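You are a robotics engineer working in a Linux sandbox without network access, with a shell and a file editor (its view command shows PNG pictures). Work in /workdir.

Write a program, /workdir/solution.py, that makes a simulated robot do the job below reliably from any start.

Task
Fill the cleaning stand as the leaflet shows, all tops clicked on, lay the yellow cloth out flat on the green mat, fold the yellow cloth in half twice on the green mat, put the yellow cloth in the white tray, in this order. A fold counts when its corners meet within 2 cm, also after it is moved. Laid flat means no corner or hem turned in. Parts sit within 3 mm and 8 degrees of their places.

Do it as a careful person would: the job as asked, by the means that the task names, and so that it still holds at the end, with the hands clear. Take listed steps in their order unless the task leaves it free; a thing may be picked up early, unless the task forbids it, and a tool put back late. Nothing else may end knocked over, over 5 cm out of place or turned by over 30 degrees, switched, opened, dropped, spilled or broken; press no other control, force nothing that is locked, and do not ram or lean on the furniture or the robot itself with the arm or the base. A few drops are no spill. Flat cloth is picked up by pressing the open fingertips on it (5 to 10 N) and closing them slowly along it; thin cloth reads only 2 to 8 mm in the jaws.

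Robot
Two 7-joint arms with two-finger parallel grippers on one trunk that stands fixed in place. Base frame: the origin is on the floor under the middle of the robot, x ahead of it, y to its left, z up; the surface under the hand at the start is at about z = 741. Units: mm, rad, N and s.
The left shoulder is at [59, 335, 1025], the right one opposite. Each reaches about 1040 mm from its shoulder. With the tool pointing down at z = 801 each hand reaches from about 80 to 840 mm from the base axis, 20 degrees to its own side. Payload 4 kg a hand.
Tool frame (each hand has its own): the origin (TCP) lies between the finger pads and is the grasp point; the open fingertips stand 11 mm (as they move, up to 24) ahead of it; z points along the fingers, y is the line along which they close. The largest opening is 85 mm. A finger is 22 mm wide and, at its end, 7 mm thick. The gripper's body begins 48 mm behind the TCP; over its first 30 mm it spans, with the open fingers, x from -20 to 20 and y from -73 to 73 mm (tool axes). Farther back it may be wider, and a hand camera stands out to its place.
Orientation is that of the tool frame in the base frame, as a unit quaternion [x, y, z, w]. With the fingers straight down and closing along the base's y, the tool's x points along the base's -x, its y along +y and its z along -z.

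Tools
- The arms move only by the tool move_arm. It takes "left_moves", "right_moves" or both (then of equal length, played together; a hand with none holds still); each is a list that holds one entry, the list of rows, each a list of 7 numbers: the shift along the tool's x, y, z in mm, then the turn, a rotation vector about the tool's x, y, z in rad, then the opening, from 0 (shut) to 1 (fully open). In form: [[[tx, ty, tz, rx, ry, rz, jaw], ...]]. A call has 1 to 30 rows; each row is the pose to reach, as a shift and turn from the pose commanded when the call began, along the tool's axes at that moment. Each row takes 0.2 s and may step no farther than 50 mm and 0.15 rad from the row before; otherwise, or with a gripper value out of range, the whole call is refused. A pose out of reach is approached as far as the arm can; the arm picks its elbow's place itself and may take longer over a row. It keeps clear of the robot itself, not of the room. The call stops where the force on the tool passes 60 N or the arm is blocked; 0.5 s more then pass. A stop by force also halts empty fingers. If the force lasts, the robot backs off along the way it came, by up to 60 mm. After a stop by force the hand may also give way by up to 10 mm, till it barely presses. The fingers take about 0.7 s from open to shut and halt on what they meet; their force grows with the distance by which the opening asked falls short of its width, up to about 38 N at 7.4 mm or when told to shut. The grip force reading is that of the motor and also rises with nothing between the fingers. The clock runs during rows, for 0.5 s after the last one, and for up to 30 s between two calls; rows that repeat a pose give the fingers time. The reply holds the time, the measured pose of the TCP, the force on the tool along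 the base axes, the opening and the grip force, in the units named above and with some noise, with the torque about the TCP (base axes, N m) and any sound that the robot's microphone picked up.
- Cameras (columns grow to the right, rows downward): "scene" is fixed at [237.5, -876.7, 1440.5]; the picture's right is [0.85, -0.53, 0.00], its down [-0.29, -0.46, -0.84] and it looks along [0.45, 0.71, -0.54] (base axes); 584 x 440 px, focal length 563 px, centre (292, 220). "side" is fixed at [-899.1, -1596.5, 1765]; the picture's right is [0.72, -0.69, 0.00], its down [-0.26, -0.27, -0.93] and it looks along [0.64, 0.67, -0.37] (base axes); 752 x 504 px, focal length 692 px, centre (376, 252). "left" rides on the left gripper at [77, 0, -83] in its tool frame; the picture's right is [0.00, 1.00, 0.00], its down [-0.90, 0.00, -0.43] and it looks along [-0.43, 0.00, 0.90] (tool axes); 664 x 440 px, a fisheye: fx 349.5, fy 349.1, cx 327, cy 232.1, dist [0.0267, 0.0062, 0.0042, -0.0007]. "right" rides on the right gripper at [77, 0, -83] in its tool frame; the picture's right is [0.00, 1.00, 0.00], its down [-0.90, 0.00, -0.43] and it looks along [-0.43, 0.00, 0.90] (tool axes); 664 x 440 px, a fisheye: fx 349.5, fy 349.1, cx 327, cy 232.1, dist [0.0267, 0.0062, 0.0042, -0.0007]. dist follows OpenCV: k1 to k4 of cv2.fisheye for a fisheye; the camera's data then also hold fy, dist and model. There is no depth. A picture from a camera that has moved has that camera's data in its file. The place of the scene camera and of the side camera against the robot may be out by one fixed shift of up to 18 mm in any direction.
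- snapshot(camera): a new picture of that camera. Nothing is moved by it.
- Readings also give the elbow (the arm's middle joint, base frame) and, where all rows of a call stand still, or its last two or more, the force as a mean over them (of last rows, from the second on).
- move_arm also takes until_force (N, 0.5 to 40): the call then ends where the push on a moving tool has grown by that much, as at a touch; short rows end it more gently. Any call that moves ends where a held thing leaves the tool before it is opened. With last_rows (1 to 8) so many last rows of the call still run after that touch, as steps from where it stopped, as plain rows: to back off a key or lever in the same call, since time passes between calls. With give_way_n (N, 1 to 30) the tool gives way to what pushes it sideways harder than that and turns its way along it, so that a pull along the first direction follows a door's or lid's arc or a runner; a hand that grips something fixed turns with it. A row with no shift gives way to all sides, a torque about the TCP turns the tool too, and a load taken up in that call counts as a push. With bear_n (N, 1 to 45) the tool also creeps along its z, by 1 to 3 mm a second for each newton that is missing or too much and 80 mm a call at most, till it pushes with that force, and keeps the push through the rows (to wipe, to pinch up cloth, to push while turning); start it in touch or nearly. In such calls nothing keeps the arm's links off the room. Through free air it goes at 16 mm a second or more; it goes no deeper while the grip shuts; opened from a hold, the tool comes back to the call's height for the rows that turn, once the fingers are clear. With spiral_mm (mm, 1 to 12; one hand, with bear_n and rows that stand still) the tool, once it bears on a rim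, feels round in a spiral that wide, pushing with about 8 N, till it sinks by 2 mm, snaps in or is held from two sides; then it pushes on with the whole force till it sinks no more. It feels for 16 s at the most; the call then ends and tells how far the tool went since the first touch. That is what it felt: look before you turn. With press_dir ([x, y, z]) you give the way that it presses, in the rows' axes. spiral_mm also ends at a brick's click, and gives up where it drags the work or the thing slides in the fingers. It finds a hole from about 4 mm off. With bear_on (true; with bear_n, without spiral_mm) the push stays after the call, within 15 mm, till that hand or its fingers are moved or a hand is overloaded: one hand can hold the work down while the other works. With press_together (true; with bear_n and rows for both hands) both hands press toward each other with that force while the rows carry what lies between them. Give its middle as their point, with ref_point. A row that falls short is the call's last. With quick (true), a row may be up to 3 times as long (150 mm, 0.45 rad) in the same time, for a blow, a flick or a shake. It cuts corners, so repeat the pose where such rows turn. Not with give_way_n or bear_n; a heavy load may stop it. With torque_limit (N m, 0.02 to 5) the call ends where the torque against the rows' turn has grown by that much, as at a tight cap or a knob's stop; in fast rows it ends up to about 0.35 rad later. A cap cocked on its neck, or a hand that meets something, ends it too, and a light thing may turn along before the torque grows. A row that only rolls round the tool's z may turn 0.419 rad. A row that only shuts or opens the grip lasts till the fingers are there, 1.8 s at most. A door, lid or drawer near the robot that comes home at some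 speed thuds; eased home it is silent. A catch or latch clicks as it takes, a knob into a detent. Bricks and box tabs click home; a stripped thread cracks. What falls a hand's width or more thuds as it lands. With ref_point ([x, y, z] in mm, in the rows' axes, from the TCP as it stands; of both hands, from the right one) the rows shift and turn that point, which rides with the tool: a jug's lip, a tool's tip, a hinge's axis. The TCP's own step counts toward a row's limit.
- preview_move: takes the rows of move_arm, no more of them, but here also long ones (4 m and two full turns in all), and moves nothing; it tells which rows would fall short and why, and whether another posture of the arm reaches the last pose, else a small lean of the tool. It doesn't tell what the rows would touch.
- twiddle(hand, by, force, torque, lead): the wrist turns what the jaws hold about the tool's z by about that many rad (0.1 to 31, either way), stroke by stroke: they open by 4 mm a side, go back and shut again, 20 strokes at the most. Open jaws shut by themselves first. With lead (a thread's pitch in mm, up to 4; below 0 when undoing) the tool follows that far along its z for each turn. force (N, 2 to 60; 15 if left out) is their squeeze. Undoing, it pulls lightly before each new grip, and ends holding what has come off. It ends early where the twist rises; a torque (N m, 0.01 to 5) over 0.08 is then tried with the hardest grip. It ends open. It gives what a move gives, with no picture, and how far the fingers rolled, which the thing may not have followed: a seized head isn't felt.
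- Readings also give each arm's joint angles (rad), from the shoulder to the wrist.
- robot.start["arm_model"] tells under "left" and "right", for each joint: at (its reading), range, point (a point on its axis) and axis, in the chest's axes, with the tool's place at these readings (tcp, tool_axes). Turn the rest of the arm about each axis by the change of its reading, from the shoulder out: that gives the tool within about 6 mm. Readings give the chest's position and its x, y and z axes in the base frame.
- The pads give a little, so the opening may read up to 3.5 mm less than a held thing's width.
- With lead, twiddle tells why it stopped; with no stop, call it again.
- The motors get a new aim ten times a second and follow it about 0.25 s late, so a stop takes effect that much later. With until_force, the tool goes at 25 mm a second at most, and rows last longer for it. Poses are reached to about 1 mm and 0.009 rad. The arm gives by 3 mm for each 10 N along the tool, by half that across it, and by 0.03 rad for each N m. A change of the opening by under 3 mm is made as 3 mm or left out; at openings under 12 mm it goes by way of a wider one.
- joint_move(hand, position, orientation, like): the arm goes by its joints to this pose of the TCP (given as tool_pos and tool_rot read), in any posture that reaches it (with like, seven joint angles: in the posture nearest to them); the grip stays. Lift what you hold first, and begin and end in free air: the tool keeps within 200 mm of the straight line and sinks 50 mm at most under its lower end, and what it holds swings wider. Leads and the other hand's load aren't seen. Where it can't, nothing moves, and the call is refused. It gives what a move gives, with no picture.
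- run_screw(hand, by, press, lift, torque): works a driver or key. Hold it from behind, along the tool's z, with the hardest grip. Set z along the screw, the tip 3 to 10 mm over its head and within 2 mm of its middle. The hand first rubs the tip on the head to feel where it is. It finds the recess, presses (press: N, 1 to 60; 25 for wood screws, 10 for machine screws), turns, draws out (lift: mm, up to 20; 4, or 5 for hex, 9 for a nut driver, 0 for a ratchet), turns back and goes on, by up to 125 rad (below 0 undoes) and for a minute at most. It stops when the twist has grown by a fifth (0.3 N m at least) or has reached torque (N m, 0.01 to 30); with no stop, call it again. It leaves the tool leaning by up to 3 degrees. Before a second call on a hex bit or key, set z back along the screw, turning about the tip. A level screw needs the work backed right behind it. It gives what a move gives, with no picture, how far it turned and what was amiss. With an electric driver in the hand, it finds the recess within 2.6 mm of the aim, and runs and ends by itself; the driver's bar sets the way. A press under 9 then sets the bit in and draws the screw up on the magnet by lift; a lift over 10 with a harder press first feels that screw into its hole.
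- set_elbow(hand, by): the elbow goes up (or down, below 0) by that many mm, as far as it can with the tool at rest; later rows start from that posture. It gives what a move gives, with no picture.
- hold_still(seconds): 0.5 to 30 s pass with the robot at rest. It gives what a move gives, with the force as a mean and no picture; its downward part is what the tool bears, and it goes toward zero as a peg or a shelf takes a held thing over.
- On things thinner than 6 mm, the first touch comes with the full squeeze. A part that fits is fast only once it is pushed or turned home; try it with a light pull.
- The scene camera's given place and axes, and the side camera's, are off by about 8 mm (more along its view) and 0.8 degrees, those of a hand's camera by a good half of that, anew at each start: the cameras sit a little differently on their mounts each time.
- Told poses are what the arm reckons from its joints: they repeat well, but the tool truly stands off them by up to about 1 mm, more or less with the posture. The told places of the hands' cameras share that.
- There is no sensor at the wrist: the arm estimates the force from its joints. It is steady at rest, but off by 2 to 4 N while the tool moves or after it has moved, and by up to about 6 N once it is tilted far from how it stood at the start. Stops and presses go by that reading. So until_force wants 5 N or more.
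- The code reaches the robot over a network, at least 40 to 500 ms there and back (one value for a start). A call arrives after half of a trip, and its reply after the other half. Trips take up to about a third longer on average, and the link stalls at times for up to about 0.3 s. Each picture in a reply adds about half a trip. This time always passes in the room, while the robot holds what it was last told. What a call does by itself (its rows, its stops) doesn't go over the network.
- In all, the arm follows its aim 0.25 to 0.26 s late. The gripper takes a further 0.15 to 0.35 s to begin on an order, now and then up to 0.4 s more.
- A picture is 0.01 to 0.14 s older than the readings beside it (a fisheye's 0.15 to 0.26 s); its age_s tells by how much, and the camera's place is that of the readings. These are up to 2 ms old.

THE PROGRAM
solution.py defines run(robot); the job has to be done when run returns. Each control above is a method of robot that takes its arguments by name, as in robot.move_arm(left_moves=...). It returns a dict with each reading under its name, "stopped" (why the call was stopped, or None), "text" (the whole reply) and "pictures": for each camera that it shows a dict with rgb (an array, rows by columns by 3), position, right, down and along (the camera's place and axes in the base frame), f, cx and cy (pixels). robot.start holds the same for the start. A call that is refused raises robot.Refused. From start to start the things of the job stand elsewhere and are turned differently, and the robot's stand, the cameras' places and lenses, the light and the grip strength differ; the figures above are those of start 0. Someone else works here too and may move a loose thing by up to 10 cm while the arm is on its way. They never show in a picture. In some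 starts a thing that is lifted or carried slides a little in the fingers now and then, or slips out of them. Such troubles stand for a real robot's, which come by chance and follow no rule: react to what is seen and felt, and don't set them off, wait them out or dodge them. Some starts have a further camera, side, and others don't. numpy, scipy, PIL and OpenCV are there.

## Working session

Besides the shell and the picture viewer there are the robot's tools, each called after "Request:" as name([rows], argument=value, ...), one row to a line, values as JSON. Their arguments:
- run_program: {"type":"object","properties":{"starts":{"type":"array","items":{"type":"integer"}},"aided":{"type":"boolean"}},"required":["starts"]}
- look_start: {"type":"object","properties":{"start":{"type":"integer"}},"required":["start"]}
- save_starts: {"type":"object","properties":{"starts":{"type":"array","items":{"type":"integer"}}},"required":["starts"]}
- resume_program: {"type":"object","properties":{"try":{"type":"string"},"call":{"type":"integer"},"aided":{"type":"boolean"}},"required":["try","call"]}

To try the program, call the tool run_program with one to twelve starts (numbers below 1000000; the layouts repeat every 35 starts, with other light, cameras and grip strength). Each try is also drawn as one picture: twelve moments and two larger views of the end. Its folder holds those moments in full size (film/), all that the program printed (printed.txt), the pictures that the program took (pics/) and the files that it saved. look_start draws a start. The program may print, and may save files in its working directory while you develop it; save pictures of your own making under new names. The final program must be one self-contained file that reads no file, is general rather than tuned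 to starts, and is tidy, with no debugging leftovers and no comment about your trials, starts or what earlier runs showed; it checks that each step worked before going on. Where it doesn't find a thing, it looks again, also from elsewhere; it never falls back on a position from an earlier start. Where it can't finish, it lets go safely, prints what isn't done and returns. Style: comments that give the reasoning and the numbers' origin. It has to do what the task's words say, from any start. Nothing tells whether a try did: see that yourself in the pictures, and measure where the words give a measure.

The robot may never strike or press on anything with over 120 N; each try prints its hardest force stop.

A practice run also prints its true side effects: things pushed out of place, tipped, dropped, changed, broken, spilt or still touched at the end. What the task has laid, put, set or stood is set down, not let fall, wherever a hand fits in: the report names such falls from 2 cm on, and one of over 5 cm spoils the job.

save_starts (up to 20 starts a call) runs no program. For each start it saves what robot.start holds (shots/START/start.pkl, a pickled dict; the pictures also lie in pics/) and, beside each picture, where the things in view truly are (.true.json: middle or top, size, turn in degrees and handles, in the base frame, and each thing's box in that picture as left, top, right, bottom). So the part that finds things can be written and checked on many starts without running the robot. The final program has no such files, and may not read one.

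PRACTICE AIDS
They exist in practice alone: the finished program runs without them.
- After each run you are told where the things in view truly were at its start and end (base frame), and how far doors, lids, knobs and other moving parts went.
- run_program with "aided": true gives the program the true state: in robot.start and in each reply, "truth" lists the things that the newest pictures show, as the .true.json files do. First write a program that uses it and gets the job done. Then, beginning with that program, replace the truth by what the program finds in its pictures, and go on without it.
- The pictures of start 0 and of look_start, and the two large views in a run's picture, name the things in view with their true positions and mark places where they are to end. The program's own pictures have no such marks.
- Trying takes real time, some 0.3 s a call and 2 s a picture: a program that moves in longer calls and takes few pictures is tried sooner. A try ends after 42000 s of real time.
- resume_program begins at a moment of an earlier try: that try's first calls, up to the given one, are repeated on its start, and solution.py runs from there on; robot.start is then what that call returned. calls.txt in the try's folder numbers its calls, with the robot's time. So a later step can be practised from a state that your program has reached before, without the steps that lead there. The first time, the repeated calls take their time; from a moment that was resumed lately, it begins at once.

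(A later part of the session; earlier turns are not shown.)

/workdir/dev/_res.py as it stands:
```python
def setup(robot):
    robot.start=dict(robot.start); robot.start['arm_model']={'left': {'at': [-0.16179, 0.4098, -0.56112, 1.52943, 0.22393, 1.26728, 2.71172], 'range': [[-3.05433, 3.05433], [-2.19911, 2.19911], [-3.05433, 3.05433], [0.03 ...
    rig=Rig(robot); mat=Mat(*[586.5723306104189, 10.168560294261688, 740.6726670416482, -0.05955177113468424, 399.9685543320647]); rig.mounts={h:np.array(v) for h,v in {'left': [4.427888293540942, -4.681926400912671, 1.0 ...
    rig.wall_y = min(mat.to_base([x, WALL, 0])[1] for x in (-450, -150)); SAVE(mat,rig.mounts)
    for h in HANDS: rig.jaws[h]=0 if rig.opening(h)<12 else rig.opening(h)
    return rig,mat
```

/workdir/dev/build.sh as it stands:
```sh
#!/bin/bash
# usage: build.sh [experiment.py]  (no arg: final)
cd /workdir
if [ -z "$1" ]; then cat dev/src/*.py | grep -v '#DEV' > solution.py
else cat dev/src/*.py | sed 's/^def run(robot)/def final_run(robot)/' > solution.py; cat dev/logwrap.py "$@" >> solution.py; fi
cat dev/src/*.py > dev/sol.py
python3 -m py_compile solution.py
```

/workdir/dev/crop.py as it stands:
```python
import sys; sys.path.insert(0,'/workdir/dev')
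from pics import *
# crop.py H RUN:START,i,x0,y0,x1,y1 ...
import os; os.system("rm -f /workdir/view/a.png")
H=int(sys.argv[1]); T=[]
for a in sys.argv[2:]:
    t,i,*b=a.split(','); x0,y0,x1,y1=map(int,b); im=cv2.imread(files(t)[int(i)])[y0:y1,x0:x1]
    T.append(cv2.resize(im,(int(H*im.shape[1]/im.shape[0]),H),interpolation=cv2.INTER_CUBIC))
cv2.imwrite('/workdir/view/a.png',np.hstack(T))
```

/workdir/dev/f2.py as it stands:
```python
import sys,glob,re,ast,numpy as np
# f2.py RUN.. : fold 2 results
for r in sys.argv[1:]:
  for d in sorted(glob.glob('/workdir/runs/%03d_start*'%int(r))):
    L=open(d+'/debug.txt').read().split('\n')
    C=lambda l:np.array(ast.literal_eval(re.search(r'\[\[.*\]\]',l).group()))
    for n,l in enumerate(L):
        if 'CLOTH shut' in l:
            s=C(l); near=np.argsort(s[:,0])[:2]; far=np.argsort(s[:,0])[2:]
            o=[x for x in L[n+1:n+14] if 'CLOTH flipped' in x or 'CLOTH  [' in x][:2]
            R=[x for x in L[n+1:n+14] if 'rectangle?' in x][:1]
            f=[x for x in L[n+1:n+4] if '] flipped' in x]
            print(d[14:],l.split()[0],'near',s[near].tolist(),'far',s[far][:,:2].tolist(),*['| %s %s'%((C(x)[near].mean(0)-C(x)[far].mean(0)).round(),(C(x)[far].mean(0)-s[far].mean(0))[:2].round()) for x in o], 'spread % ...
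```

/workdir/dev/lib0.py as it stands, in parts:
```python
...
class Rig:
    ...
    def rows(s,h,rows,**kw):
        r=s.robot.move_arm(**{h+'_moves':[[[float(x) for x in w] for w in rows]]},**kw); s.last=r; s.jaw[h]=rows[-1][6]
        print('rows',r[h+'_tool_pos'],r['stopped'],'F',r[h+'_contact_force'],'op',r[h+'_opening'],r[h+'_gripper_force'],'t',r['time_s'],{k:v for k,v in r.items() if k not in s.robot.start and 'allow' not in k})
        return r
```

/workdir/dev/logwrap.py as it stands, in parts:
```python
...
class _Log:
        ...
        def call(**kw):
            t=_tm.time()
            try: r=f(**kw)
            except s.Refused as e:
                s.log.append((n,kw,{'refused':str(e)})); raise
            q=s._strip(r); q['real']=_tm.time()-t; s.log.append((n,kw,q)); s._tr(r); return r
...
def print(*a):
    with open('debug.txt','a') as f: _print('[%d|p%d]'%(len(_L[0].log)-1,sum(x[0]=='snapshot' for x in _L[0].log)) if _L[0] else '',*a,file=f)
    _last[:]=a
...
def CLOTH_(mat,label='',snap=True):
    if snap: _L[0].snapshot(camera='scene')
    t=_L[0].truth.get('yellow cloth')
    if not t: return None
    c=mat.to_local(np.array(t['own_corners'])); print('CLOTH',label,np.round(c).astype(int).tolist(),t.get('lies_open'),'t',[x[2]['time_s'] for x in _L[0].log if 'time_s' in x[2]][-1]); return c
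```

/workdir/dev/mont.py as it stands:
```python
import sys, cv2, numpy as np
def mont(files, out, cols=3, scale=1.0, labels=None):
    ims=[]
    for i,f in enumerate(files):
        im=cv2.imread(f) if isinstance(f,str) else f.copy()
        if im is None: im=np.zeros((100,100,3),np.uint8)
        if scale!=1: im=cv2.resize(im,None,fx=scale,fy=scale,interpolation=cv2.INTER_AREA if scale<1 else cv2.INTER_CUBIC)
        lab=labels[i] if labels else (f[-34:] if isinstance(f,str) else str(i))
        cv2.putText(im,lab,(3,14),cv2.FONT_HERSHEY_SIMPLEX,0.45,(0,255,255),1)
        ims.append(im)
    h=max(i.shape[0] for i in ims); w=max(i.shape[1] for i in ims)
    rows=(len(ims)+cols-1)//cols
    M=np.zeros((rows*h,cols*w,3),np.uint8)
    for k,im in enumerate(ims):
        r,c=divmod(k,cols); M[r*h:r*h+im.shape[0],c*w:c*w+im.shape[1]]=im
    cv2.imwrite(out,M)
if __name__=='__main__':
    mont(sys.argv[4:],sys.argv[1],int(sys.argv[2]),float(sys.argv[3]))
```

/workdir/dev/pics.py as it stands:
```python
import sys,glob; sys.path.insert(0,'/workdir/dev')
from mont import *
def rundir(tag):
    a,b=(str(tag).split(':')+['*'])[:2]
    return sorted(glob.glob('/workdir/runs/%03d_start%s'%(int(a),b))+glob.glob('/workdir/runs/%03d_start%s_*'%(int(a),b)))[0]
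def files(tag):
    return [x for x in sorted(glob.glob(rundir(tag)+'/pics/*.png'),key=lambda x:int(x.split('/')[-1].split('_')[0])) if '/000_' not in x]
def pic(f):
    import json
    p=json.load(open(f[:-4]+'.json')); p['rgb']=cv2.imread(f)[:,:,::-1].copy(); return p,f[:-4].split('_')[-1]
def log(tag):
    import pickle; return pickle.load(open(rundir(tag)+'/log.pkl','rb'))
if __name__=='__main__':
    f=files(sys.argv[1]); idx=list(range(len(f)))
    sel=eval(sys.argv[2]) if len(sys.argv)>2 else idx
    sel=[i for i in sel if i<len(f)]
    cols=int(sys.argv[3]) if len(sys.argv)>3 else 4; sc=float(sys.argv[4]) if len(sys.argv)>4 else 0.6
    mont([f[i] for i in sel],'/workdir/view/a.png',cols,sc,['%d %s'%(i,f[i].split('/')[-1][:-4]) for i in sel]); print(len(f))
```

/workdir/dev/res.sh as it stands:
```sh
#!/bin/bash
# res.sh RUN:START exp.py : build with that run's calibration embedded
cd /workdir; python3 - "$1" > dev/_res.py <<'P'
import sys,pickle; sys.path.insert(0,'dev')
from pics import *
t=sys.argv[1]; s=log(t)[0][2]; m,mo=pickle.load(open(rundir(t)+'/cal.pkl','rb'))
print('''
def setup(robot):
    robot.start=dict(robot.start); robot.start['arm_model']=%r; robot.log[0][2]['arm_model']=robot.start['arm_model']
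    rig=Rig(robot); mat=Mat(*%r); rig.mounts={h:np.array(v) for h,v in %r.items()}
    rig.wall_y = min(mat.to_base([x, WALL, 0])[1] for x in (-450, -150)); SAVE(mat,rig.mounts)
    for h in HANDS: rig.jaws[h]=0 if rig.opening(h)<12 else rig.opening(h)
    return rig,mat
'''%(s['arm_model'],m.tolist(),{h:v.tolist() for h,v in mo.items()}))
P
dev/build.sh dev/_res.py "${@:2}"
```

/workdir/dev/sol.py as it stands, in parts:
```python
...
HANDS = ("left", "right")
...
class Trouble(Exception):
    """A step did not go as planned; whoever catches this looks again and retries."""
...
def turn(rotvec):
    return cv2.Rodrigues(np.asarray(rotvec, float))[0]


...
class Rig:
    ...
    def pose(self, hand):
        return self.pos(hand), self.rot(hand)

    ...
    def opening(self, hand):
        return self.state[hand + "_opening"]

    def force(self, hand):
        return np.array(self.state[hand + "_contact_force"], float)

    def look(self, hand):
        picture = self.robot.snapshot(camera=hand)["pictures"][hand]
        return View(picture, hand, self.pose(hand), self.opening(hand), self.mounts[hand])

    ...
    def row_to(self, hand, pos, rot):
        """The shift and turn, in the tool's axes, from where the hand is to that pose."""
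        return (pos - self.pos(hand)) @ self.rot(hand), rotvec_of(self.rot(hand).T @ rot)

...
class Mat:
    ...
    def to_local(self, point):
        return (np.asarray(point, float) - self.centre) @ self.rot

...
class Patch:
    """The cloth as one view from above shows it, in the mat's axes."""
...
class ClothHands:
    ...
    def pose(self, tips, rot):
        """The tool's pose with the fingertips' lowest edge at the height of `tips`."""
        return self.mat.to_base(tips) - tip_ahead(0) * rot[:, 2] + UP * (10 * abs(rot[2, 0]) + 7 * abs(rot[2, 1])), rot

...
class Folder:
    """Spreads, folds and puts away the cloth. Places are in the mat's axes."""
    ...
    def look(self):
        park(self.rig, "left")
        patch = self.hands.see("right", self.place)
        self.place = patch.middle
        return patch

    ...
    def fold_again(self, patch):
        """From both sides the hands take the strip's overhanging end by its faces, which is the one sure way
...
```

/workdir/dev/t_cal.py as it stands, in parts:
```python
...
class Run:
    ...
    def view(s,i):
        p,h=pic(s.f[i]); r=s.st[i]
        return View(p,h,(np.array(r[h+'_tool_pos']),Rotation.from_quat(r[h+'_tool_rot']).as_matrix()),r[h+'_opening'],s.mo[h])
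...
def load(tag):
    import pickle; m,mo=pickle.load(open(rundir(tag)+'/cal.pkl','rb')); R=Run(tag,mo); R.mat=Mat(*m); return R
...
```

View /workdir/view/a.png

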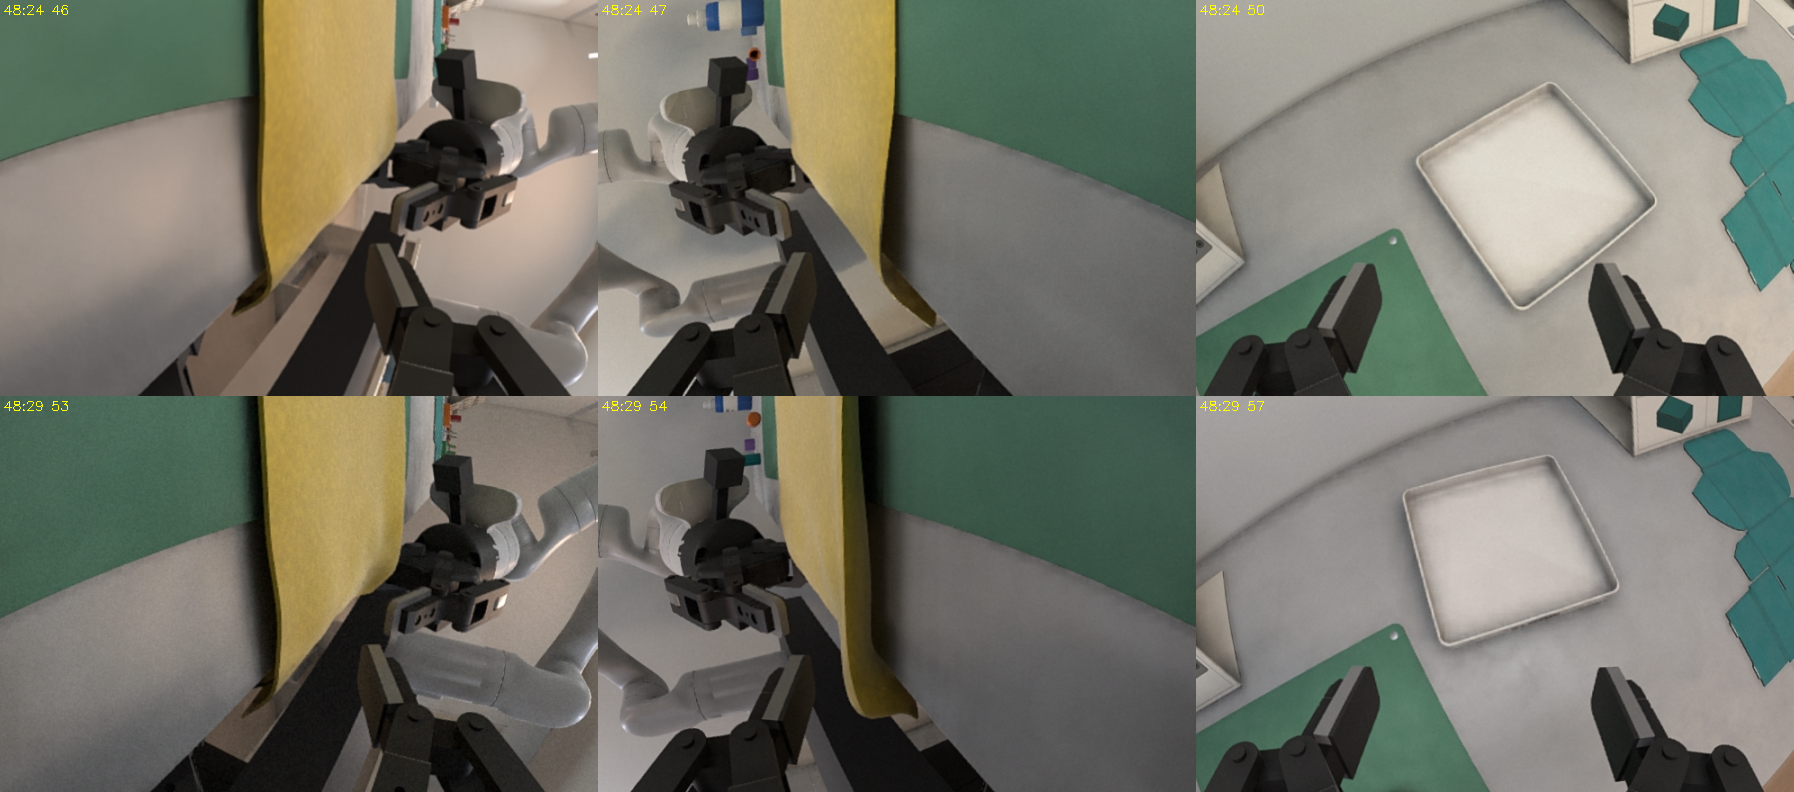

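```bash
cd /workdir/dev; cat > tr.py <<'E'
from t_cal import *
from pics import log
# tr.py RUN:START,a,b : true cloth corners (mat axes) in calls a..b
for x in sys.argv[1:]:
    tag,a,b=x.split(','); R=load(tag)
    for n,(k,kw,r) in enumerate(log(tag)):
        if int(a)<=n<=int(b) and r.get('truth'):
            t=r['truth']; t=t['things'] if isinstance(t,dict) else t
            for c in t:
                if c['name']=='yellow cloth': print(tag,n,kw,np.round(R.mat.to_local(np.array(c['own_corners']))).astype(int).tolist(),np.round(R.mat.to_local(np.array(c['centre']))),c.get('lies_open'))
E
python3 tr.py 48:24,190,202 48:29,225,262 48:1,196,207; python3 crop.py 400 48:24,48,0,0,584,440 48:29,55,0,0,584,440
```

```text
48:24 190 {'camera': 'right'} [[21, 42, 3], [-267, 38, -16], [-265, 33, -20], [25, 41, 0]] [-123.  -29.   -1.] 0.51
48:24 191 {'hand': 'right', 'position': [389.27981926349077, -254.321306982108, 854.2434479375825], 'like': [-0.3758947611339878, 0.8570827814828716, 0.27809981808462264, 2.1363079049419467, -1.0841507875426222, 1.3634627554681507, 1.5179858696684327], 'orientation': [0.851731119664872, -0.0315548220831609, 0.01936437627688965, -0.5226695073649608]} [[21, 42, 3], [-267, 38, -16], [-265, 33, -20], [25, 41, 0]] [-123.  -29.   -1.] 0.51
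48:24 192 {'right_moves': [[[0.0, 0.0, 0.0, 0.0, 0.0, 0.0, 0.7058823529411765]]]} [[21, 42, 3], [-267, 38, -16], [-265, 33, -20], [25, 41, 0]] [-123.  -29.   -1.] 0.51
48:24 193 {'hand': 'left', 'position': [409.9368801455364, 38.94561730358896, 854.2434475413788], 'like': [0.3588430557806051, 0.8876173276506213, 0.4458567240301646, 2.1310489056050343, -1.541108408447758, 1.4451317349736563, 1.3984221384732949], 'orientation': [0.8517310601241816, -0.03155242329662979, -0.019362474547162122, 0.5226698196598484]} [[21, 42, 3], [-267, 38, -16], [-265, 33, -20], [25, 41, 0]] [-123.  -29.   -1.] 0.51
48:24 194 {'left_moves': [[[0.0, 0.0, 0.0, 0.0, 0.0, 0.0, 0.7058823529411765]]]} [[21, 42, 3], [-267, 38, -16], [-265, 33, -20], [25, 41, 0]] [-123.  -29.   -1.] 0.51
48:24 195 {'left_moves': [[[-15.036616311137616, -16.064265744264404, 8.567384819392986, 2.5953753406456986e-05, -0.0008479775585142821, -0.0016425915656013037, 0.7058823529411765], [-30.07323262227523, -32.12853148852871, 17.13476963878591, 5.2669931720922305e-05, -0.001695930143578345, -0.0032851857166238834, 0.7058823529411765], [-45.10984893341285, -48.19279723279311, 25.7021544581789, 8.014853233782541e-05, -0.0025438577599612273, -0.004927782032412612, 0.7058823529411765], [-45.10984893341285, -48.19279723279311, 25.7021544581789, 8.014853233782541e-05, -0.0025438577599612273, -0.004927782032412612, 0.7058823529411765], [-45.10984893341285, -48.19279723279311, 25.7021544581789, 8.014853233782541e-05, -0.0025438577599612273, -0.004927782032412612, 0.7058823529411765]]], 'right_moves': [[[-15.02174508716125, 16.3752943263518, 8.160530553922364, -0.0009767485837207039, 0.0006372524544376188, -0.0007608171810932885, 0.7058823529411765], [-30.04349017432244, 32.750588652703705, 16.321061107844756, -0.001953626502437091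, 0.0012742595057325084, -0.0015217058780033145, 0.7058823529411765], [-45.065235261483686, 49.125882979055504, 24.48159166176712, -0.0029306338013596967, 0.0019110212103175157, -0.0022826658357533126, 0.7058823529411765], [-45.065235261483686, 49.125882979055504, 24.48159166176712, -0.0029306338013596967, 0.0019110212103175157, -0.0022826658357533126, 0.7058823529411765], [-45.065235261483686, 49.125882979055504, 24.48159166176712, -0.0029306338013596967, 0.0019110212103175157, -0.0022826658357533126, 0.7058823529411765]]]} [[21, 42, 3], [-267, 38, -16], [-265, 33, -20], [25, 41, 0]] [-123.  -29.   -1.] 0.51
48:24 196 {'left_moves': [[[0.13380799837360005, -5.379758743919318, 7.573171534515557, -0.00015386068511170296, 0.0004931115732398179, 0.0004678900866840132, 0.7058823529411765], [0.26761599674719955, -10.759517487838638, 15.146343069031108, -0.00030770394787721996, 0.000986234253193815, 0.0009357715954683531, 0.7058823529411765], [0.4014239951207996, -16.139276231757957, 22.719514603546664, -0.0004615297914326672, 0.0014793680560593323, 0.0014036445010801458, 0.7058823529411765], [0.5352319934943994, -21.519034975677275, 30.29268613806222, -0.0006153382189171244, 0.0019725129980325182, 0.001871508778245359, 0.7058823529411765], [0.6690399918679992, -26.898793719596593, 37.86585767257777, -0.0007691292334715481, 0.0024656690953082615, 0.002339364401688546, 0.7058823529411765], [0.8028479902415993, -32.278552463515915, 45.43902920709333, -0.0009229028382404074, 0.002958836364080266, 0.002807211346132934, 0.7058823529411765], [0.9366559886151989, -37.65831120743523, 53.01220074160888, -0.0010766590363712478, 0.003452014820540983, 0.0032750495863002552, 0.7058823529411765], [1.0704639869887989, -43.03806995135455, 60.58537227612444, -0.001230397831013761, 0.00394520448088169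, 0.0037428790969109152, 0.7058823529411765], [1.1623089239222975, -38.725053753562726, 69.04938171522272, -0.001230397831013761, 0.003945204480881693, 0.0037428790969111364, 0.7058823529411765], [1.2541538608557399, -34.412037555770894, 77.51339115432103, -0.001230397831013761, 0.003945204480881693, 0.0037428790969111364, 0.7058823529411765], [1.3459987977891819, -30.099021357979066, 85.97740059341932, -0.001230397831013761, 0.003945204480881693, 0.0037428790969111364, 0.7058823529411765], [1.4378437347226807, -25.786005160187244, 94.44141003251761, -0.001230397831013761, 0.003945204480881693, 0.0037428790969111364, 0.7058823529411765], [1.5296886716561797, -21.472988962395412, 102.90541947161591, -0.001230397831013761, 0.003945204480881693, 0.0037428790969111364, 0.7058823529411765], [1.6215336085896217, -17.15997276460358, 111.3694289107142, -0.001230397831013761, 0.003945204480881693, 0.0037428790969111364, 0.7058823529411765], [1.6215336085896217, -17.15997276460358, 111.3694289107142, -0.001230397831013761, 0.003945204480881693, 0.0037428790969111364, 0.7058823529411765], [1.6215336085896217, -17.15997276460358, 111.3694289107142, -0.001230397831013761, 0.003945204480881693, 0.0037428790969111364, 0.7058823529411765]]], 'right_moves': [[[-0.021560847480900067, 5.239208328596336, 7.630536870498166, 0.0005005649087419087, -0.00015175642269499716, 0.0005627377148124565, 0.7058823529411765], [-0.04312169496185843, 10.47841665719256, 15.261073740996302, 0.0010010648775421744, -0.0003037329709265092, 0.0011254665805600739, 0.7058823529411765], [-0.06468254244281725, 15.717624985788882, 22.89161061149449, 0.0015014998719401298, -0.0004559296359701839, 0.00168818653329025, 0.7058823529411765], [-0.08624338992371737, 20.956833314385218, 30.522147481992658, 0.00200186985746862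, -0.0006083464091123736, 0.0022508975090489423, 0.7058823529411765], [-0.1078042374046175, 26.196041642981555, 38.15268435249082, 0.00250217479965396, -0.0007609832816502707, 0.00281359944388072, 0.7058823529411765], [-0.1293650848855761, 31.43524997157788, 45.78322122298901, 0.0030024146640167284, -0.0009138402448918865, 0.0033762922738287864, 0.7058823529411765], [-0.15092593236653484, 36.6744583001741, 53.41375809348715, 0.0035025894160710318, -0.0010669172901559539, 0.003938975934934877, 0.7058823529411765], [-0.17248677984743474, 41.913666628770436, 61.044294963985315, 0.004002699021325156, -0.0012202144087721104, 0.004501650363239318, 0.7058823529411765], [-0.23793115584426586, 37.57719756393697, 69.49655815696462, 0.004002699021325156, -0.0012202144087721104, 0.004501650363239318, 0.7058823529411765], [-0.3033755318410385, 33.240728499103504, 77.94882134994391, 0.004002699021325156, -0.0012202144087721104, 0.004501650363239318, 0.7058823529411765], [-0.3688199078378132, 28.90425943427003, 86.40108454292323, 0.004002699021325156, -0.0012202144087721104, 0.004501650363239318, 0.7058823529411765], [-0.4342642838346423, 24.567790369436576, 94.85334773590252, 0.004002699021325156, -0.0012202144087721104, 0.004501650363239318, 0.7058823529411765], [-0.49970865983147544, 20.23132130460309, 103.30561092888185, 0.004002699021325156, -0.0012202144087721104, 0.004501650363239318, 0.7058823529411765], [-0.5651530358282486, 15.894852239769632, 111.75787412186114, 0.004002699021325156, -0.0012202144087721104, 0.004501650363239318, 0.7058823529411765], [-0.5651530358282486, 15.894852239769632, 111.75787412186114, 0.004002699021325156, -0.0012202144087721104, 0.004501650363239318, 0.7058823529411765], [-0.5651530358282486, 15.894852239769632, 111.75787412186114, 0.004002699021325156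, -0.0012202144087721104, 0.004501650363239318, 0.7058823529411765]]], 'until_force': 14} [[21, 42, 3], [-267, 38, -16], [-265, 33, -20], [25, 41, 0]] [-123.  -29.   -1.] 0.51
48:24 197 {'camera': 'left'} [[21, 42, 3], [-267, 38, -16], [-265, 33, -20], [25, 41, 0]] [-123.  -29.   -1.] 0.51
48:24 198 {'camera': 'right'} [[21, 42, 3], [-267, 38, -16], [-265, 33, -20], [25, 41, 0]] [-123.  -29.   -1.] 0.51
48:24 199 {'left_moves': [[[-0.25496112904595714, -0.15905299374831608, -2.63776701142704, -0.001230397831013841, 0.0039452044808817215, 0.0037428790969110714, 0.6352941176470588], [-0.2644703710244828, -0.3091913456703837, -5.188930486374352, -0.001230397831013841, 0.0039452044808817215, 0.0037428790969110714, 0.5647058823529412], [-0.2732497781505346, -0.45910058315051094, -7.554993639867131, -0.001230397831013841, 0.0039452044808817215, 0.0037428790969110714, 0.49411764705882355], [-0.2813353150358015, -0.6087919964307084, -9.74507779730796, -0.001230397831013841, 0.0039452044808817215, 0.0037428790969110714, 0.4235294117647059], [-0.28875433165417647, -0.7582741713901688, -11.766119444327419, -0.001230397831013841, 0.0039452044808817215, 0.0037428790969110714, 0.35294117647058826], [-0.2955269609222643, -0.9075534282832901, -13.623224680372537, -0.001230397831013841, 0.0039452044808817215, 0.0037428790969110714, 0.2823529411764706], [-0.301667071107255, -1.0566341207257437, -15.319910767879303, -0.001230397831013841, 0.0039452044808817215, 0.0037428790969110714, 0.21176470588235294], [-0.30718288496580837, -1.2055188300579718, -16.858263157959136, -0.001230397831013841, 0.0039452044808817215, 0.0037428790969110714, 0.1411764705882353], [-0.31207733282818834, -1.3542084761880429, -18.239025039388558, -0.001230397831013841, 0.0039452044808817215, 0.0037428790969110714,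 0.07058823529411765], [-0.3163481759267299, -1.5027023563075637, -19.461628617107195, -0.001230397831013841, 0.0039452044808817215, 0.0037428790969110714, 0.0], [-0.3163481759267299, -1.5027023563075637, -19.461628617107195, -0.001230397831013841, 0.0039452044808817215, 0.0037428790969110714, 0.0], [-0.3163481759267299, -1.5027023563075637, -19.461628617107195, -0.001230397831013841, 0.0039452044808817215, 0.0037428790969110714, 0.0]]], 'right_moves': [[[-0.10699290401289993, 0.2156602171536697, -3.2187780688262944, -0.0029306338013596164, 0.0019110212103174843, -0.002282665835753184, 0.6352941176470588], [-0.1115420393320137, 0.35516915079829703, -5.770558543143637, -0.0029306338013596164, 0.0019110212103174843, -0.002282665835753184, 0.5647058823529412], [-0.1157368228857374, 0.49522014502866585, -8.137238248256592, -0.0029306338013596164, 0.0019110212103174843, -0.002282665835753184, 0.49411764705882355], [-0.11959471632798967, 0.6357864883247553, -10.32793853163186, -0.0029306338013596164, 0.0019110212103174843, -0.002282665835753184, 0.4235294117647059], [-0.12312899870614402, 0.7768478674019876, -12.349595895679036, -0.0029306338013596164, 0.0019110212103174843, -0.002282665835753184, 0.35294117647058826], [-0.12634944501864176, 0.9183893292055306, -14.207316452196636, -0.0029306338013596164, 0.0019110212103174843, -0.002282665835753184, 0.2823529411764706], [-0.1292627886311549, 1.0604005735409472, -15.904617472128708, -0.0029306338013596164, 0.0019110212103174843, -0.002282665835753184, 0.21176470588235294], [-0.1318730218829701, 1.2028754932288541, -17.44358441163136, -0.0029306338013596164, 0.0019110212103174843, -0.002282665835753184, 0.1411764705882353], [-0.1341815675174475, 1.3458119118637826, -18.82496046127878, -0.0029306338013596164, 0.0019110212103174843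, -0.002282665835753184, 0.07058823529411765], [-0.13618733856082724, 1.4892114922160256, -20.048177824637172, -0.0029306338013596164, 0.0019110212103174843, -0.002282665835753184, 0.0], [-0.13618733856082724, 1.4892114922160256, -20.048177824637172, -0.0029306338013596164, 0.0019110212103174843, -0.002282665835753184, 0.0], [-0.13618733856082724, 1.4892114922160256, -20.048177824637172, -0.0029306338013596164, 0.0019110212103174843, -0.002282665835753184, 0.0]]]} [[-6, 45, 3], [-274, 33, 1], [-272, 29, -2], [-3, 45, 0]] [-143.  -29.   -0.] 0.47
48:24 200 {'camera': 'scene'} [[-6, 45, 3], [-274, 33, 1], [-272, 29, -2], [-3, 45, 0]] [-143.  -29.   -0.] 0.47
48:24 201 {'left_moves': [[[1.2260699518126974, 14.136536129043112, -2.296946217184068, -0.02176447774542438, -0.005859898718244422, -0.1223693519825177, 0.0], [4.243674936400951, 25.578815739771176, -8.373577128240134, -0.041403562361528284, -0.009510836970060683, -0.24325141741934808, 0.0], [9.193715065248046, 36.70594238535239, -14.280169621639715, -0.05990163553249139, -0.01537006031626075, -0.3641062429984025, 0.0], [16.00404342946656, 47.37105719835228, -19.938352625507502, -0.07672882196839641, -0.023181536127736095, -0.48491577269350916, 0.0], [24.575396561198964, 57.43394755627752, -25.27385748961669, -0.09140218684455194, -0.03259486758742633, -0.6056707862444216, 0.0], [34.782841466333046, 66.76308905101398, -30.21743940530779, -0.10349991963551311, -0.04317299669160544, -0.7263725824628546, 0.0], [46.47759634697185, 75.2375782190534, -34.705698488700975, -0.11267433658254306, -0.054401839606809416, -0.8470335931387966, 0.0], [59.489198763486755, 82.74892588707476, -38.681800533293625, -0.11866343397304284, -0.06570167103257332, -0.9676767935184885, 0.0], [73.62798991190292, 89.20268030345709, -42.0960994354324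, -0.12130074663551053, -0.07644003013587503, -1.0883338554438808, 0.0], [88.68787902432706, 94.51984962429819, -44.90666448917993, -0.12052330025564632, -0.08594587959087471, -1.2090420749345763, 0.0], [104.44934771816175, 98.63809511471703, -47.07971627387963, -0.11637749263406666, -0.09352471600030532, -1.3298401915347815, 0.0], [120.68265050287786, 101.51266977392719, -48.58997488292573, -0.10902279589794418, -0.09847430920812421, -1.4507632960265933, 0.0], [137.1511646748653, 103.11708198347473, -49.42092391076835, -0.09873323476253011, -0.10010074339027486, -1.5718370902142733, 0.0], [153.61484055562448, 103.44347002490373, -49.56499301971733, -0.08589665929803926, -0.09773444595760424, -1.6930718123666804, 0.0], [169.83370150719864, 102.50268057106425, -49.0236610783942, -0.07101188759707044, -0.09074592016174793, -1.814456171006918, 0.0], [185.57134242549256, 100.32405205421158, -47.807480779819805, -0.054683837998787406, -0.07856093992563112, -1.935951636416884, 0.0], [200.5983754822578, 96.95491160291493, -45.93602427330022, -0.037616797537687686, -0.060675014361464184, -2.0574874238965353, 0.0], [214.69577275507717, 92.45980144028192, -43.437747674152995, -0.020605981209206703, -0.03666697653287511, -2.1789564677606066, 0.0], [227.65805702658292, 86.91945670314463, -40.34977041693045, -0.004527527025635366, -0.0062115875877361715, -2.3002126338959314, 0.0], [239.29629440562, 80.42956112796274, -36.7175634647254, 0.009672950248486105, 0.030908934440035195, -2.4210693556824117, 0.0], [249.44084546465774, 73.09930966516957, -32.59453866491844, 0.02099315007695282, 0.07479455788706357, -2.5412998072397963, 0.0], [257.9438352285947, 65.049807749046, -28.041530423014088, 0.02838814504597667, 0.12541838236702602, -2.6606386523844208, 0.0], [264.6813065132678, 56.412335821488725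, -23.126160755397898, 0.03078563217727262, 0.18261907328751642, -2.7787853289350086, 0.0], [269.5550257199906, 47.326505175837475, -17.92208003741386, 0.027102271954571936, 0.2460950519765516, -2.8954087458810895, 0.0], [272.49391517220687, 37.938327835480905, -12.508078613155234, 0.016260940073262186, 0.31540079457347536, -3.0101531834847957, 0.0], [273.45509136623946, 28.398219712092562, -6.967068903218065, 0.0027819868421563925, -0.3886304344613157, 3.112112786672033, 0.0], [273.45509136623946, 28.398219712092562, -6.967068903218065, 0.0027819868421563925, -0.3886304344613157, 3.112112786672033, 0.0], [273.45509136623946, 28.398219712092562, -6.967068903218065, 0.0027819868421563925, -0.3886304344613157, 3.112112786672033, 0.0]]], 'right_moves': [[[1.2126024870582135, -13.438438599877788, -1.4671508599267729, 0.02181619561336043, -0.0018676552314776237, 0.122470511167429, 0.0], [4.231308343488686, -24.902615723995595, -7.5119483207049695, 0.04167852412161249, -0.00567373428628001, 0.24323859982759272, 0.0], [9.1985509672113, -36.06509224072284, -13.367405242972293, 0.060363181362010146, -0.011797130271377194, 0.3639368147027302, 0.0], [16.041948877680493, -46.778495220004366, -18.955893319638346, 0.07732212060325674, -0.01997544950817855, 0.48455204054035145, 0.0], [24.661753563298483, -56.90190942648382, -24.20415736819279, 0.09205542013878766, -0.02984869492595601, 0.6050798571634328, 0.0], [34.93230365688443, -66.30292950444623, -29.04422197229965, 0.10412606767222364, -0.04096713872781662, 0.7255259776991096, 0.0], [46.70385752486088, -74.85960551719073, -33.41419404847541, 0.11317353175437762, -0.05280125178271233, 0.8459066747733738, 0.0], [59.804777301941236, -82.46225151169669, -37.25896161571291, 0.11892582670882314, -0.06475349811836852, 0.9662480724157326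, 0.0], [74.04403228008364, -89.01508606039816, -40.5307910943417, 0.12120980370288002, -0.07617175394318348, 1.0865842570053723, 0.0], [89.21398495417446, -94.43767409771246, -43.189826699395915, 0.11995943920274893, -0.08636406632302777, 1.20695424112135, 0.0], [105.09341899432748, -98.66614113242674, -45.204496060742585, 0.11522194263656874, -0.09461443140085056, 1.3273978942727283, 0.0], [121.45076499814475, -101.65413423993787, -46.55182626134163, 0.10716156531125502, -0.1001992500518024, 1.447951028500244, 0.0], [138.04747710550743, -103.3735091088115, -47.217674180762934, 0.09606105821810552, -0.10240411314475706, 1.568639889298424, 0.0], [154.64151145306036, -103.81472864731951, -47.19687445590312, 0.08232079167135216, -0.10054058021526374, 1.6894753485657323, 0.0], [170.99085601785714, -102.98696590294134, -46.493307554304685, 0.06645560861122042, -0.09396264297206626, 1.8104471230808066, 0.0], [186.85706065708482, -100.91791184136001, -45.11988937762994, 0.049089530315821625, -0.08208260474719715, 1.9315183478073947, 0.0], [202.0087160980335, -97.65329632029122, -43.09848243788022, 0.03094846432162826, -0.0643861526916724, 2.052620818503412, 0.0], [216.22483127261742, -93.2561377992183, -40.45972697063899, 0.012851078209254914, -0.0404464437923366, 2.173651184693819, 0.0], [229.29805972571341, -87.80574340369807, -37.24278843612192, -0.004301998726352302, -0.009937060937268885, 2.2944683253335323, 0.0], [241.0377278563503, -81.3964854644828, -33.49501588390624, -0.019540496227505772, 0.027356285520645684, 2.41489207927577, 0.0], [251.27262047124182, -74.1363832879062, -29.271503906646473, -0.031838212034706506, 0.07152543676607306, 2.5347034346507673, 0.0], [259.85348252979435, -66.14551960401872, -24.634549754814973, -0.040127983966863776, 0.12253099529324608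, 2.6536462082898287, 0.0], [266.65520001531627, -57.554320038994334, -19.652997033263965, -0.043317792301017594, 0.18019526073189635, 2.7714301699029034, 0.0], [271.57862753930897, -48.501721458557796, -14.401458610094114, -0.04030782476085598, 0.24419714738797976, 2.8877354857550523, 0.0], [274.55203551520344, -39.13325171337945, -8.959414167519135, -0.030008265627902844, 0.31406940512980563, 3.002218271472933, 0.0], [275.53215544383124, -29.59903988589219, -3.410182239210909, -0.011357457872671253, 0.3891985232857142, 3.1145169505186634, 0.0], [275.53215544383124, -29.59903988589219, -3.410182239210909, -0.011357457872671253, 0.3891985232857142, 3.1145169505186634, 0.0], [275.53215544383124, -29.59903988589219, -3.410182239210909, -0.011357457872671253, 0.3891985232857142, 3.1145169505186634, 0.0]]]} [[-6, 45, 3], [10, 30, 29], [16, 25, 26], [-3, 45, 0]] [-61. -27.   6.] 0.25
< truncated lines 13-61 >
...117647058826], [0.13067981773729997, -1.7558060934275732, -13.662778661420267, -0.0003200978518232029, -0.0007366764527488831, -0.0006891447293721329, 0.2823529411764706], [0.13182837330927646, -1.9033311271528215, -15.35961144003921, -0.0003200978518232029, -0.0007366764527488831, -0.0006891447293721329, 0.21176470588235294], [0.13286030466429583, -2.0508054379868192, -16.898109220246088, -0.0003200978518232029, -0.0007366764527488831, -0.0006891447293721329, 0.1411764705882353], [0.13377615921464156, -2.1982292640133383, -18.279015196924018, -0.0003200978518232029, -0.0007366764527488831, -0.0006891447293721329, 0.07058823529411765], [0.13457551873816614, -2.3456024233366817, -19.501761570347202, -0.0003200978518232029, -0.0007366764527488831, -0.0006891447293721329, 0.0], [0.13457551873816614, -2.3456024233366817, -19.501761570347202, -0.0003200978518232029, -0.0007366764527488831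, -0.0006891447293721329, 0.0], [0.13457551873816614, -2.3456024233366817, -19.501761570347202, -0.0003200978518232029, -0.0007366764527488831, -0.0006891447293721329, 0.0]]], 'right_moves': [[[-1.1006401083471058, -0.24706787516710274, -3.2765958729407973, 0.0003200978518232029, 0.0007366764527488831, -0.0006891447293721329, 0.6352941176470588], [-1.1024180483006043, -0.09926910588009065, -5.827913060009649, 0.0003200978518232029, 0.0007366764527488831, -0.0006891447293721329, 0.5647058823529412], [-1.1040596484831229, 0.04847036571065165, -8.194128404704728, 0.0003200978518232029, 0.0007366764527488831, -0.0006891447293721329, 0.49411764705882355], [-1.105571627410333, 0.19615346166180894, -10.384363307376097, 0.0003200978518232029, 0.0007366764527488831, -0.0006891447293721329, 0.4235294117647059], [-1.106959094305459, 0.3437824041066414, -12.405554310649551, 0.0003200978518232029, 0.0007366764527488831, -0.0006891447293721329, 0.35294117647058826], [-1.1082258101799682, 0.49135882880638815, -14.262807555927566, 0.0003200978518232029, 0.0007366764527488831, -0.0006891447293721329, 0.2823529411764706], [-1.1093743657519448, 0.6388838625316356, -15.95964033454651, 0.0003200978518232029, 0.0007366764527488831, -0.0006891447293721329, 0.21176470588235294], [-1.1104062971069641, 0.7863581733656342, -17.498138114753388, 0.0003200978518232029, 0.0007366764527488831, -0.0006891447293721329, 0.1411764705882353], [-1.1113221516573097, 0.9337819993921533, -18.879044091431318, 0.0003200978518232029, 0.0007366764527488831, -0.0006891447293721329, 0.07058823529411765], [-1.1121215111808345, 1.0811551587154975, -20.101790464854503, 0.0003200978518232029, 0.0007366764527488831, -0.0006891447293721329, 0.0], [-1.1121215111808345, 1.0811551587154975, -20.101790464854503, 0.0003200978518232029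, 0.0007366764527488831, -0.0006891447293721329, 0.0], [-1.1121215111808345, 1.0811551587154975, -20.101790464854503, 0.0003200978518232029, 0.0007366764527488831, -0.0006891447293721329, 0.0]]]} [[-268, 33, -1], [-270, 34, 1], [17, 40, 3], [22, 42, 1]] [-125.  -30.    1.] 0.49
48:1 206 {'camera': 'scene'} [[-268, 33, -1], [-270, 34, 0], [17, 40, 3], [22, 42, 1]] [-125.  -30.    1.] 0.49
48:1 207 {'left_moves': [[[1.3334581775665486, 12.48632392598279, -3.642677784511451, -0.01653398819193765, 0.00010917912696878883, -0.12025389534595754, 0.0], [4.323166031879763, 23.973266027482104, -9.66296746268141, -0.03652620055569998, -0.0032811268939831463, -0.24106915362692294, 0.0], [9.266452249960455, 35.15121207689437, -15.519841081113976, -0.05537933896240721, -0.008914919336140852, -0.3618537956937955, 0.0], [16.091203096924815, 45.87260502607244, -21.135566896851113, -0.07255981546608829, -0.01653403777194104, -0.4825914396217501, 0.0], [24.697873036343307, 55.99645711303235, -26.436410352820886, -0.08758147571149814, -0.025785316353037102, -0.6032742968660724, 0.0], [34.96093666599978, 65.39040224619811, -31.35354770137067, -0.10001990994758343, -0.036228365091285804, -0.7239047935396702, 0.0], [46.73071922904468, 73.93263997093304, -35.82388083255693, -0.10952556653503931, -0.04734531011454417, -0.844496137908092, 0.0], [59.83557913061387, 81.51374077527657, -39.790753418900366, -0.11583539495008191, -0.05855230550597716, -0.9650717029271249, 0.0], [74.08441075461407, 88.03828180013453, -43.204570477058, -0.11878276905248468, -0.0692125844155278, -1.0856631716814202, 0.0], [89.26943117661057, 93.426282406735, -46.023324625812926, -0.11830547711625945, -0.07865077579690662, -1.2063074779896046, 0.0], [105.16921018067039, 97.61441083416146, -48.21303282562905, -0.11445161294379143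, -0.08616817999193423, -1.3270426585883774, 0.0], [121.55189938054065, 100.55693651461073, -49.748087381879024, -0.10738326022737764, -0.09105867600048353, -1.4479028111983197, 0.0], [138.17861328215943, 102.22640749241202, -50.611524627021716, -0.09737792596174688, -0.09262492909200147, -1.568912418623855, 0.0], [154.80691285960194, 102.61403862822915, -50.79521406045063, -0.08482774229409468, -0.09019458087537395, -1.6900803479263553, 0.0], [171.194340693101, 101.72980351772753, -50.29996985026351, -0.07023651317752316, -0.08313613386110547, -1.8113938621681733, 0.0], [187.1019559651464, 99.60223084426634, -49.13558547156307, -0.05421472651172864, -0.07087428495035814, -1.9328129886650949, 0.0], [202.29781764309513, 96.27791366673434, -47.320790838291934, -0.03747267974859715, -0.05290451076974071, -2.0542655725198666, 0.0], [216.56036499234875, 91.8207473381895, -44.88312957681928, -0.020811875540427977, -0.028806754339427372, -2.17564330966341, 0.0], [229.68164614476493, 86.3109178138332, -41.8587521604853, -0.005114835547026745, 0.0017419012333495906, -2.296799003235269, 0.0], [241.4703477586814, 79.84366659118439, -38.29211865107934, 0.0086665399450533, 0.038955668117740566, -2.4175452250168665, 0.0], [251.75458180189014, 72.52786114334097, -34.23560306289499, 0.019523963269221085, 0.08292969956521168, -2.537654493714998, 0.0], [260.38438910778706, 64.48440037915307, -29.748990250716737, 0.026407015925528268, 0.1336310788200419, -2.6568610071689895, 0.0], [267.2339235303829, 55.84448355039787, -24.89885612841142, 0.02823858435421833, 0.19089133960411753, -2.7748638875366853, 0.0], [272.20328518406586, 46.74776851781003, -19.757823306060203, 0.02393135844428773, 0.2544007811587296, -2.8913318169753195, 0.0], [275.21997632616444, 37.34044197025999, -14.403687115504981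, 0.012405205788124691, 0.3237049236371059, -3.0059088543643653, 0.0], [276.2399588531601, 27.77322076518172, -8.918411498157477, 0.007385661266649941, -0.397706949308769, 3.1143325745656045, 0.0], [276.2399588531601, 27.77322076518172, -8.918411498157477, 0.007385661266649941, -0.397706949308769, 3.1143325745656045, 0.0], [276.2399588531601, 27.77322076518172, -8.918411498157477, 0.007385661266649941, -0.397706949308769, 3.1143325745656045, 0.0]]], 'right_moves': [[[1.9208118932649512, -12.576289679775186, -2.791312153568945, 0.016530055282160498, 0.0006500388018428453, 0.12203073766759814, 0.0], [4.987102117214834, -24.069635495755193, -8.78979043329116, 0.0365479663737727, -0.002805821192356882, 0.24280033268111184, 0.0], [10.045110527543667, -35.257999436386264, -14.610944841257085, 0.05540922127709212, -0.008561666097248925, 0.3635154074609962, 0.0], [17.021098445173337, -45.993672813117136, -20.177563980264154, 0.07257004883950162, -0.01635641561634693, 0.4841619579739744, 0.0], [25.813353163346022, -56.13545992052342, -25.416628848351305, 0.08753462982499371, -0.025832152295697068, 0.6047345172773582, 0.0], [36.29367125186324, -65.55073344677344, -30.26021602774076, 0.09986974339235034, -0.036541970586273384, 0.7252376465351601, 0.0], [48.309228511234984, -74.11738224204029, -34.646299384305344, 0.10921820365279705, -0.047959853518868535, 0.8456864030028504, 0.0], [61.68480915136551, -81.72562114688569, -38.51945058040513, 0.11531079921777468, -0.05949238606835499, 0.9661056601418079, 0.0], [76.22536153016446, -88.27963188048086, -41.83144072928528, 0.11797647434684204, -0.0704920667133093, 1.0865282315793592, 0.0], [91.718843052821, -93.69900436651007, -44.541746731512035, 0.11715052818047246, -0.08027193551347375, 1.2069918322296038, 0.0], [107.93931266571967, -97.91994964607278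, -46.61796636932011, 0.11288065836184714, -0.0881212026860982, 1.3275349910995868, 0.0], [124.65022583162603, -100.89625885440203, -48.036146256909916, 0.1053307348289597, -0.09332154042247422, 1.4481921053631295, 0.0], [141.60788398534362, -102.59998761057999, -48.78102639855594, 0.0947822544385228, -0.09516369567590327, 1.5689878886500273, 0.0], [158.56498827210743, -103.02185140020435, -48.84620448551219, 0.08163349166902831, -0.09296409403582553, 1.6899315134636763, 0.0], [175.27424588645997, -102.17132477569172, -48.234222198685885, 0.06639641869843964, -0.08608113324246403, 1.811010774891807, 0.0], [191.49197657153863, -100.07644498758735, -46.9565746594859, 0.049691513983446345, -0.0739309054493977, 1.9321866087821917, 0.0], [206.98166681524071, -96.78332844177514, -45.03364275327282, 0.03224060808237005, -0.05600213383742119, 2.0533882826915386, 0.0], [221.51741999212487, -92.355415573543, -42.494546335258605, 0.014857927448734104, -0.031870154029003714, 2.1745095442719657, 0.0], [234.88725214366917, -86.87246579538342, -39.37691438859592, -0.0015605070180265085, -0.0012098060290783273, 2.2954059626703094, 0.0], [246.8961852537664, -80.42932866428426, -35.72656621497101, -0.016048984842545796, 0.03619287891596832, 2.415893637886917, 0.0], [257.3690927428492, -73.13452003824705, -31.59709598666877, -0.02758559070155343, 0.08043031511293766, 2.53574938459958, 0.0], [266.1532554456467, -65.10863267200732, -27.049351849312107, -0.035106957192161434, 0.1314644680809844, 2.6547124235627417, 0.0], [273.12059051626983, -56.482609596732146, -22.150800640252555, -0.03752416818386671, 0.18911962297394883, 2.772487536819068, 0.0], [278.16952046937934, -47.39590612988902, -16.974770535692695, -0.03373966155977196, 0.2530770746790107, 2.888749562456065, 0.0], [281.2264548526594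, -37.99456305455769, -11.59956678525657, -0.02266490910026242, 0.3228720698946692, 3.00314901876988, 0.0], [282.2468627741887, -28.42921009273743, -6.107460157754092, -0.0032385366253102395, 0.3978933952813048, 3.1153185534821604, 0.0], [282.2468627741887, -28.42921009273743, -6.107460157754092, -0.0032385366253102395, 0.3978933952813048, 3.1153185534821604, 0.0], [282.2468627741887, -28.42921009273743, -6.107460157754092, -0.0032385366253102395, 0.3978933952813048, 3.1153185534821604, 0.0]]]} [[15, 29, 27], [11, 31, 27], [17, 40, 3], [22, 43, 1]] [-42. -29.   6.] 0.23
```

View /workdir/view/a.png

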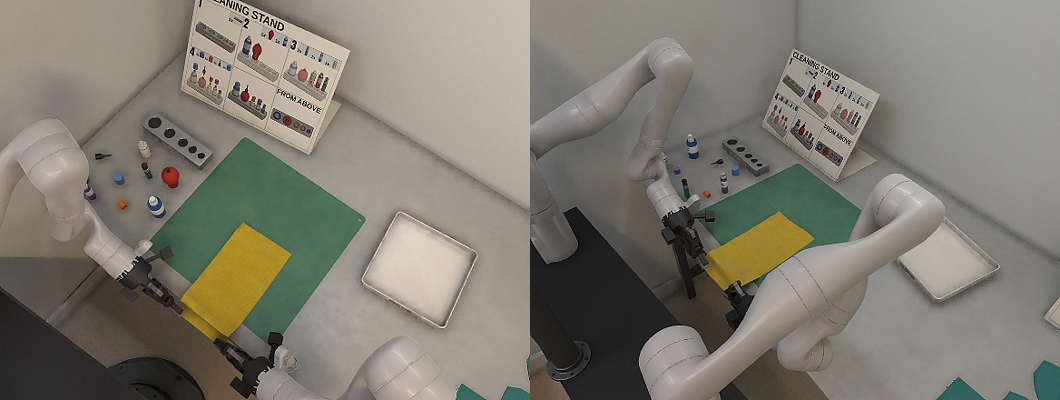

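```bash
cd /workdir; sed -i 's/print(tag,n,kw,/print(tag,n,k[:5],/' dev/tr.py
cat > dev/e19.py <<'E'
def main(robot):
    rig,mat=setup(robot); F=Folder(rig,mat); F.place=np.array([-110,-35,0.]); F.folds=1
    patch=Patch(rig.look('right'),mat); rig.jaws['left']=85
    send=rig.send; st={'n':0}
    def spy(rows,**o):
        j=[r[2] for r in list(rows.values())[0]]
        if len(rows)==2 and j[0]==54:
            p0={h:rig.pose(h) for h in rows}
            for a,b in ((0,4),(4,7),(7,8),(8,9),(9,12)):
                send({h:[(*rig.row_to(h,p0[h][0]+p0[h][1]@r[0],p0[h][1]@turn(r[1])),r[2]) for r in own[a:b]] for h,own in rows.items()})
                print(j[b-1],[(rig.opening(h),rig.force(h)) for h in HANDS]); CLOTH_(mat,'closing',False); [rig.look(h) for h in HANDS]
            raise Trouble('end')
        return send(rows,**o)
    rig.send=spy
    F.fold_again(patch)
E
dev/res.sh 48:24 dev/e19.py
```

```text
(no output)
```

Request:
resume_program(try="048_start24", call=189, aided=true)

```text
start 24: the program ran to its end; ended at 585 s after 24 calls; force stops 0; side effects: cl cloth is still touched; picture: runs/049_start24/film.png
truly, at the start (base frame, mm): screen spray bottle middle [530.0, 151.0, 780.0], turned 128.0 degrees; dust blower bulb middle [614.0, 171.0, 777.0], turned 180.0 degrees; glue remover bottle middle [645.0, 286.0, 770.0], turned 166.0 degrees; swab tube middle [469.0, 323.0, 773.0], turned -176.0 degrees; lens brush middle [596.0, 236.0, 771.0], turned -65.0 degrees; spray cap middle [544.0, 293.0, 749.0], turned 157.0 degrees; blower nozzle middle [575.0, 373.0, 744.0], turned -50.0 degrees; dropper cap middle [492.0, 240.0, 745.0], turned -107.0 degrees; swab cap middle [495.0, 368.0, 745.0], turned 27.0 degrees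; yellow cloth middle [502.0, -446.0, 753.0], its own corners [[588.0, -444.0, 737.0], [538.0, -512.0, 737.0], [429.0, -439.0, 737.0], [463.0, -324.0, 737.0]], 30% lying open; green mat top [624.0, -89.0, 738.0], turned -94.0 degrees; tray top [759.0, -468.0, 740.0], turned -88.0 degrees; cleaning stand middle [718.0, 235.0, 751.0], turned -94.0 degrees
truly, at the end (base frame, mm): screen spray bottle middle [530.0, 151.0, 780.0], turned 128.0 degrees; dust blower bulb middle [614.0, 171.0, 777.0], turned 180.0 degrees; glue remover bottle middle [645.0, 286.0, 770.0], turned 166.0 degrees; swab tube middle [469.0, 323.0, 773.0], turned -176.0 degrees; lens brush middle [596.0, 236.0, 771.0], turned -65.0 degrees; spray cap middle [544.0, 293.0, 749.0], turned 157.0 degrees; blower nozzle middle [575.0, 373.0, 744.0], turned -50.0 degrees; dropper cap middle [492.0, 240.0, 745.0], turned -107.0 degrees; swab cap middle [495.0, 368.0, 745.0], turned 27.0 degrees; yellow cloth middle [475.0, -106.0, 740.0], its own corners [[616.0, -43.0, 742.0], [354.0, -34.0, 742.0], [355.0, -40.0, 738.0], [618.0, -42.0, 739.0]], 46% lying open; green mat top [624.0, -89.0, 738.0], turned -94.0 degrees; tray top [759.0, -468.0, 740.0], turned -88.0 degrees; cleaning stand middle [718.0, 235.0, 751.0], turned -94.0 degrees
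truly, parts that move: teal mailer left inner wall turns from 90 (shut) to 0 (open) degrees: 0 at the start, 0 to 0 on the way, 0 at the end; teal mailer left wall top turns from 90 (shut) to 0 (open) degrees: 0 at the start, 0 to 0 on the way, 0 at the end; teal mailer left front ear turns from 90 (shut) to 0 (open) degrees: -0 at the start, -0 to -0 on the way, -0 at the end; teal mailer left outer wall turns from 90 (shut) to 0 (open) degrees: 0 at the start, 0 to 0 on the way, 0 at the end; teal mailer left back ear turns from 90 (shut) to 0 (open) degrees: 0 at the start, 0 to 0 on the way, 0 at the end
ows)
           ~~~~~~~~^^^^^^
  File "solution.py", line 2248, in spy
    raise Trouble('end')
<run_path>.Trouble: end

real 64 s;
```

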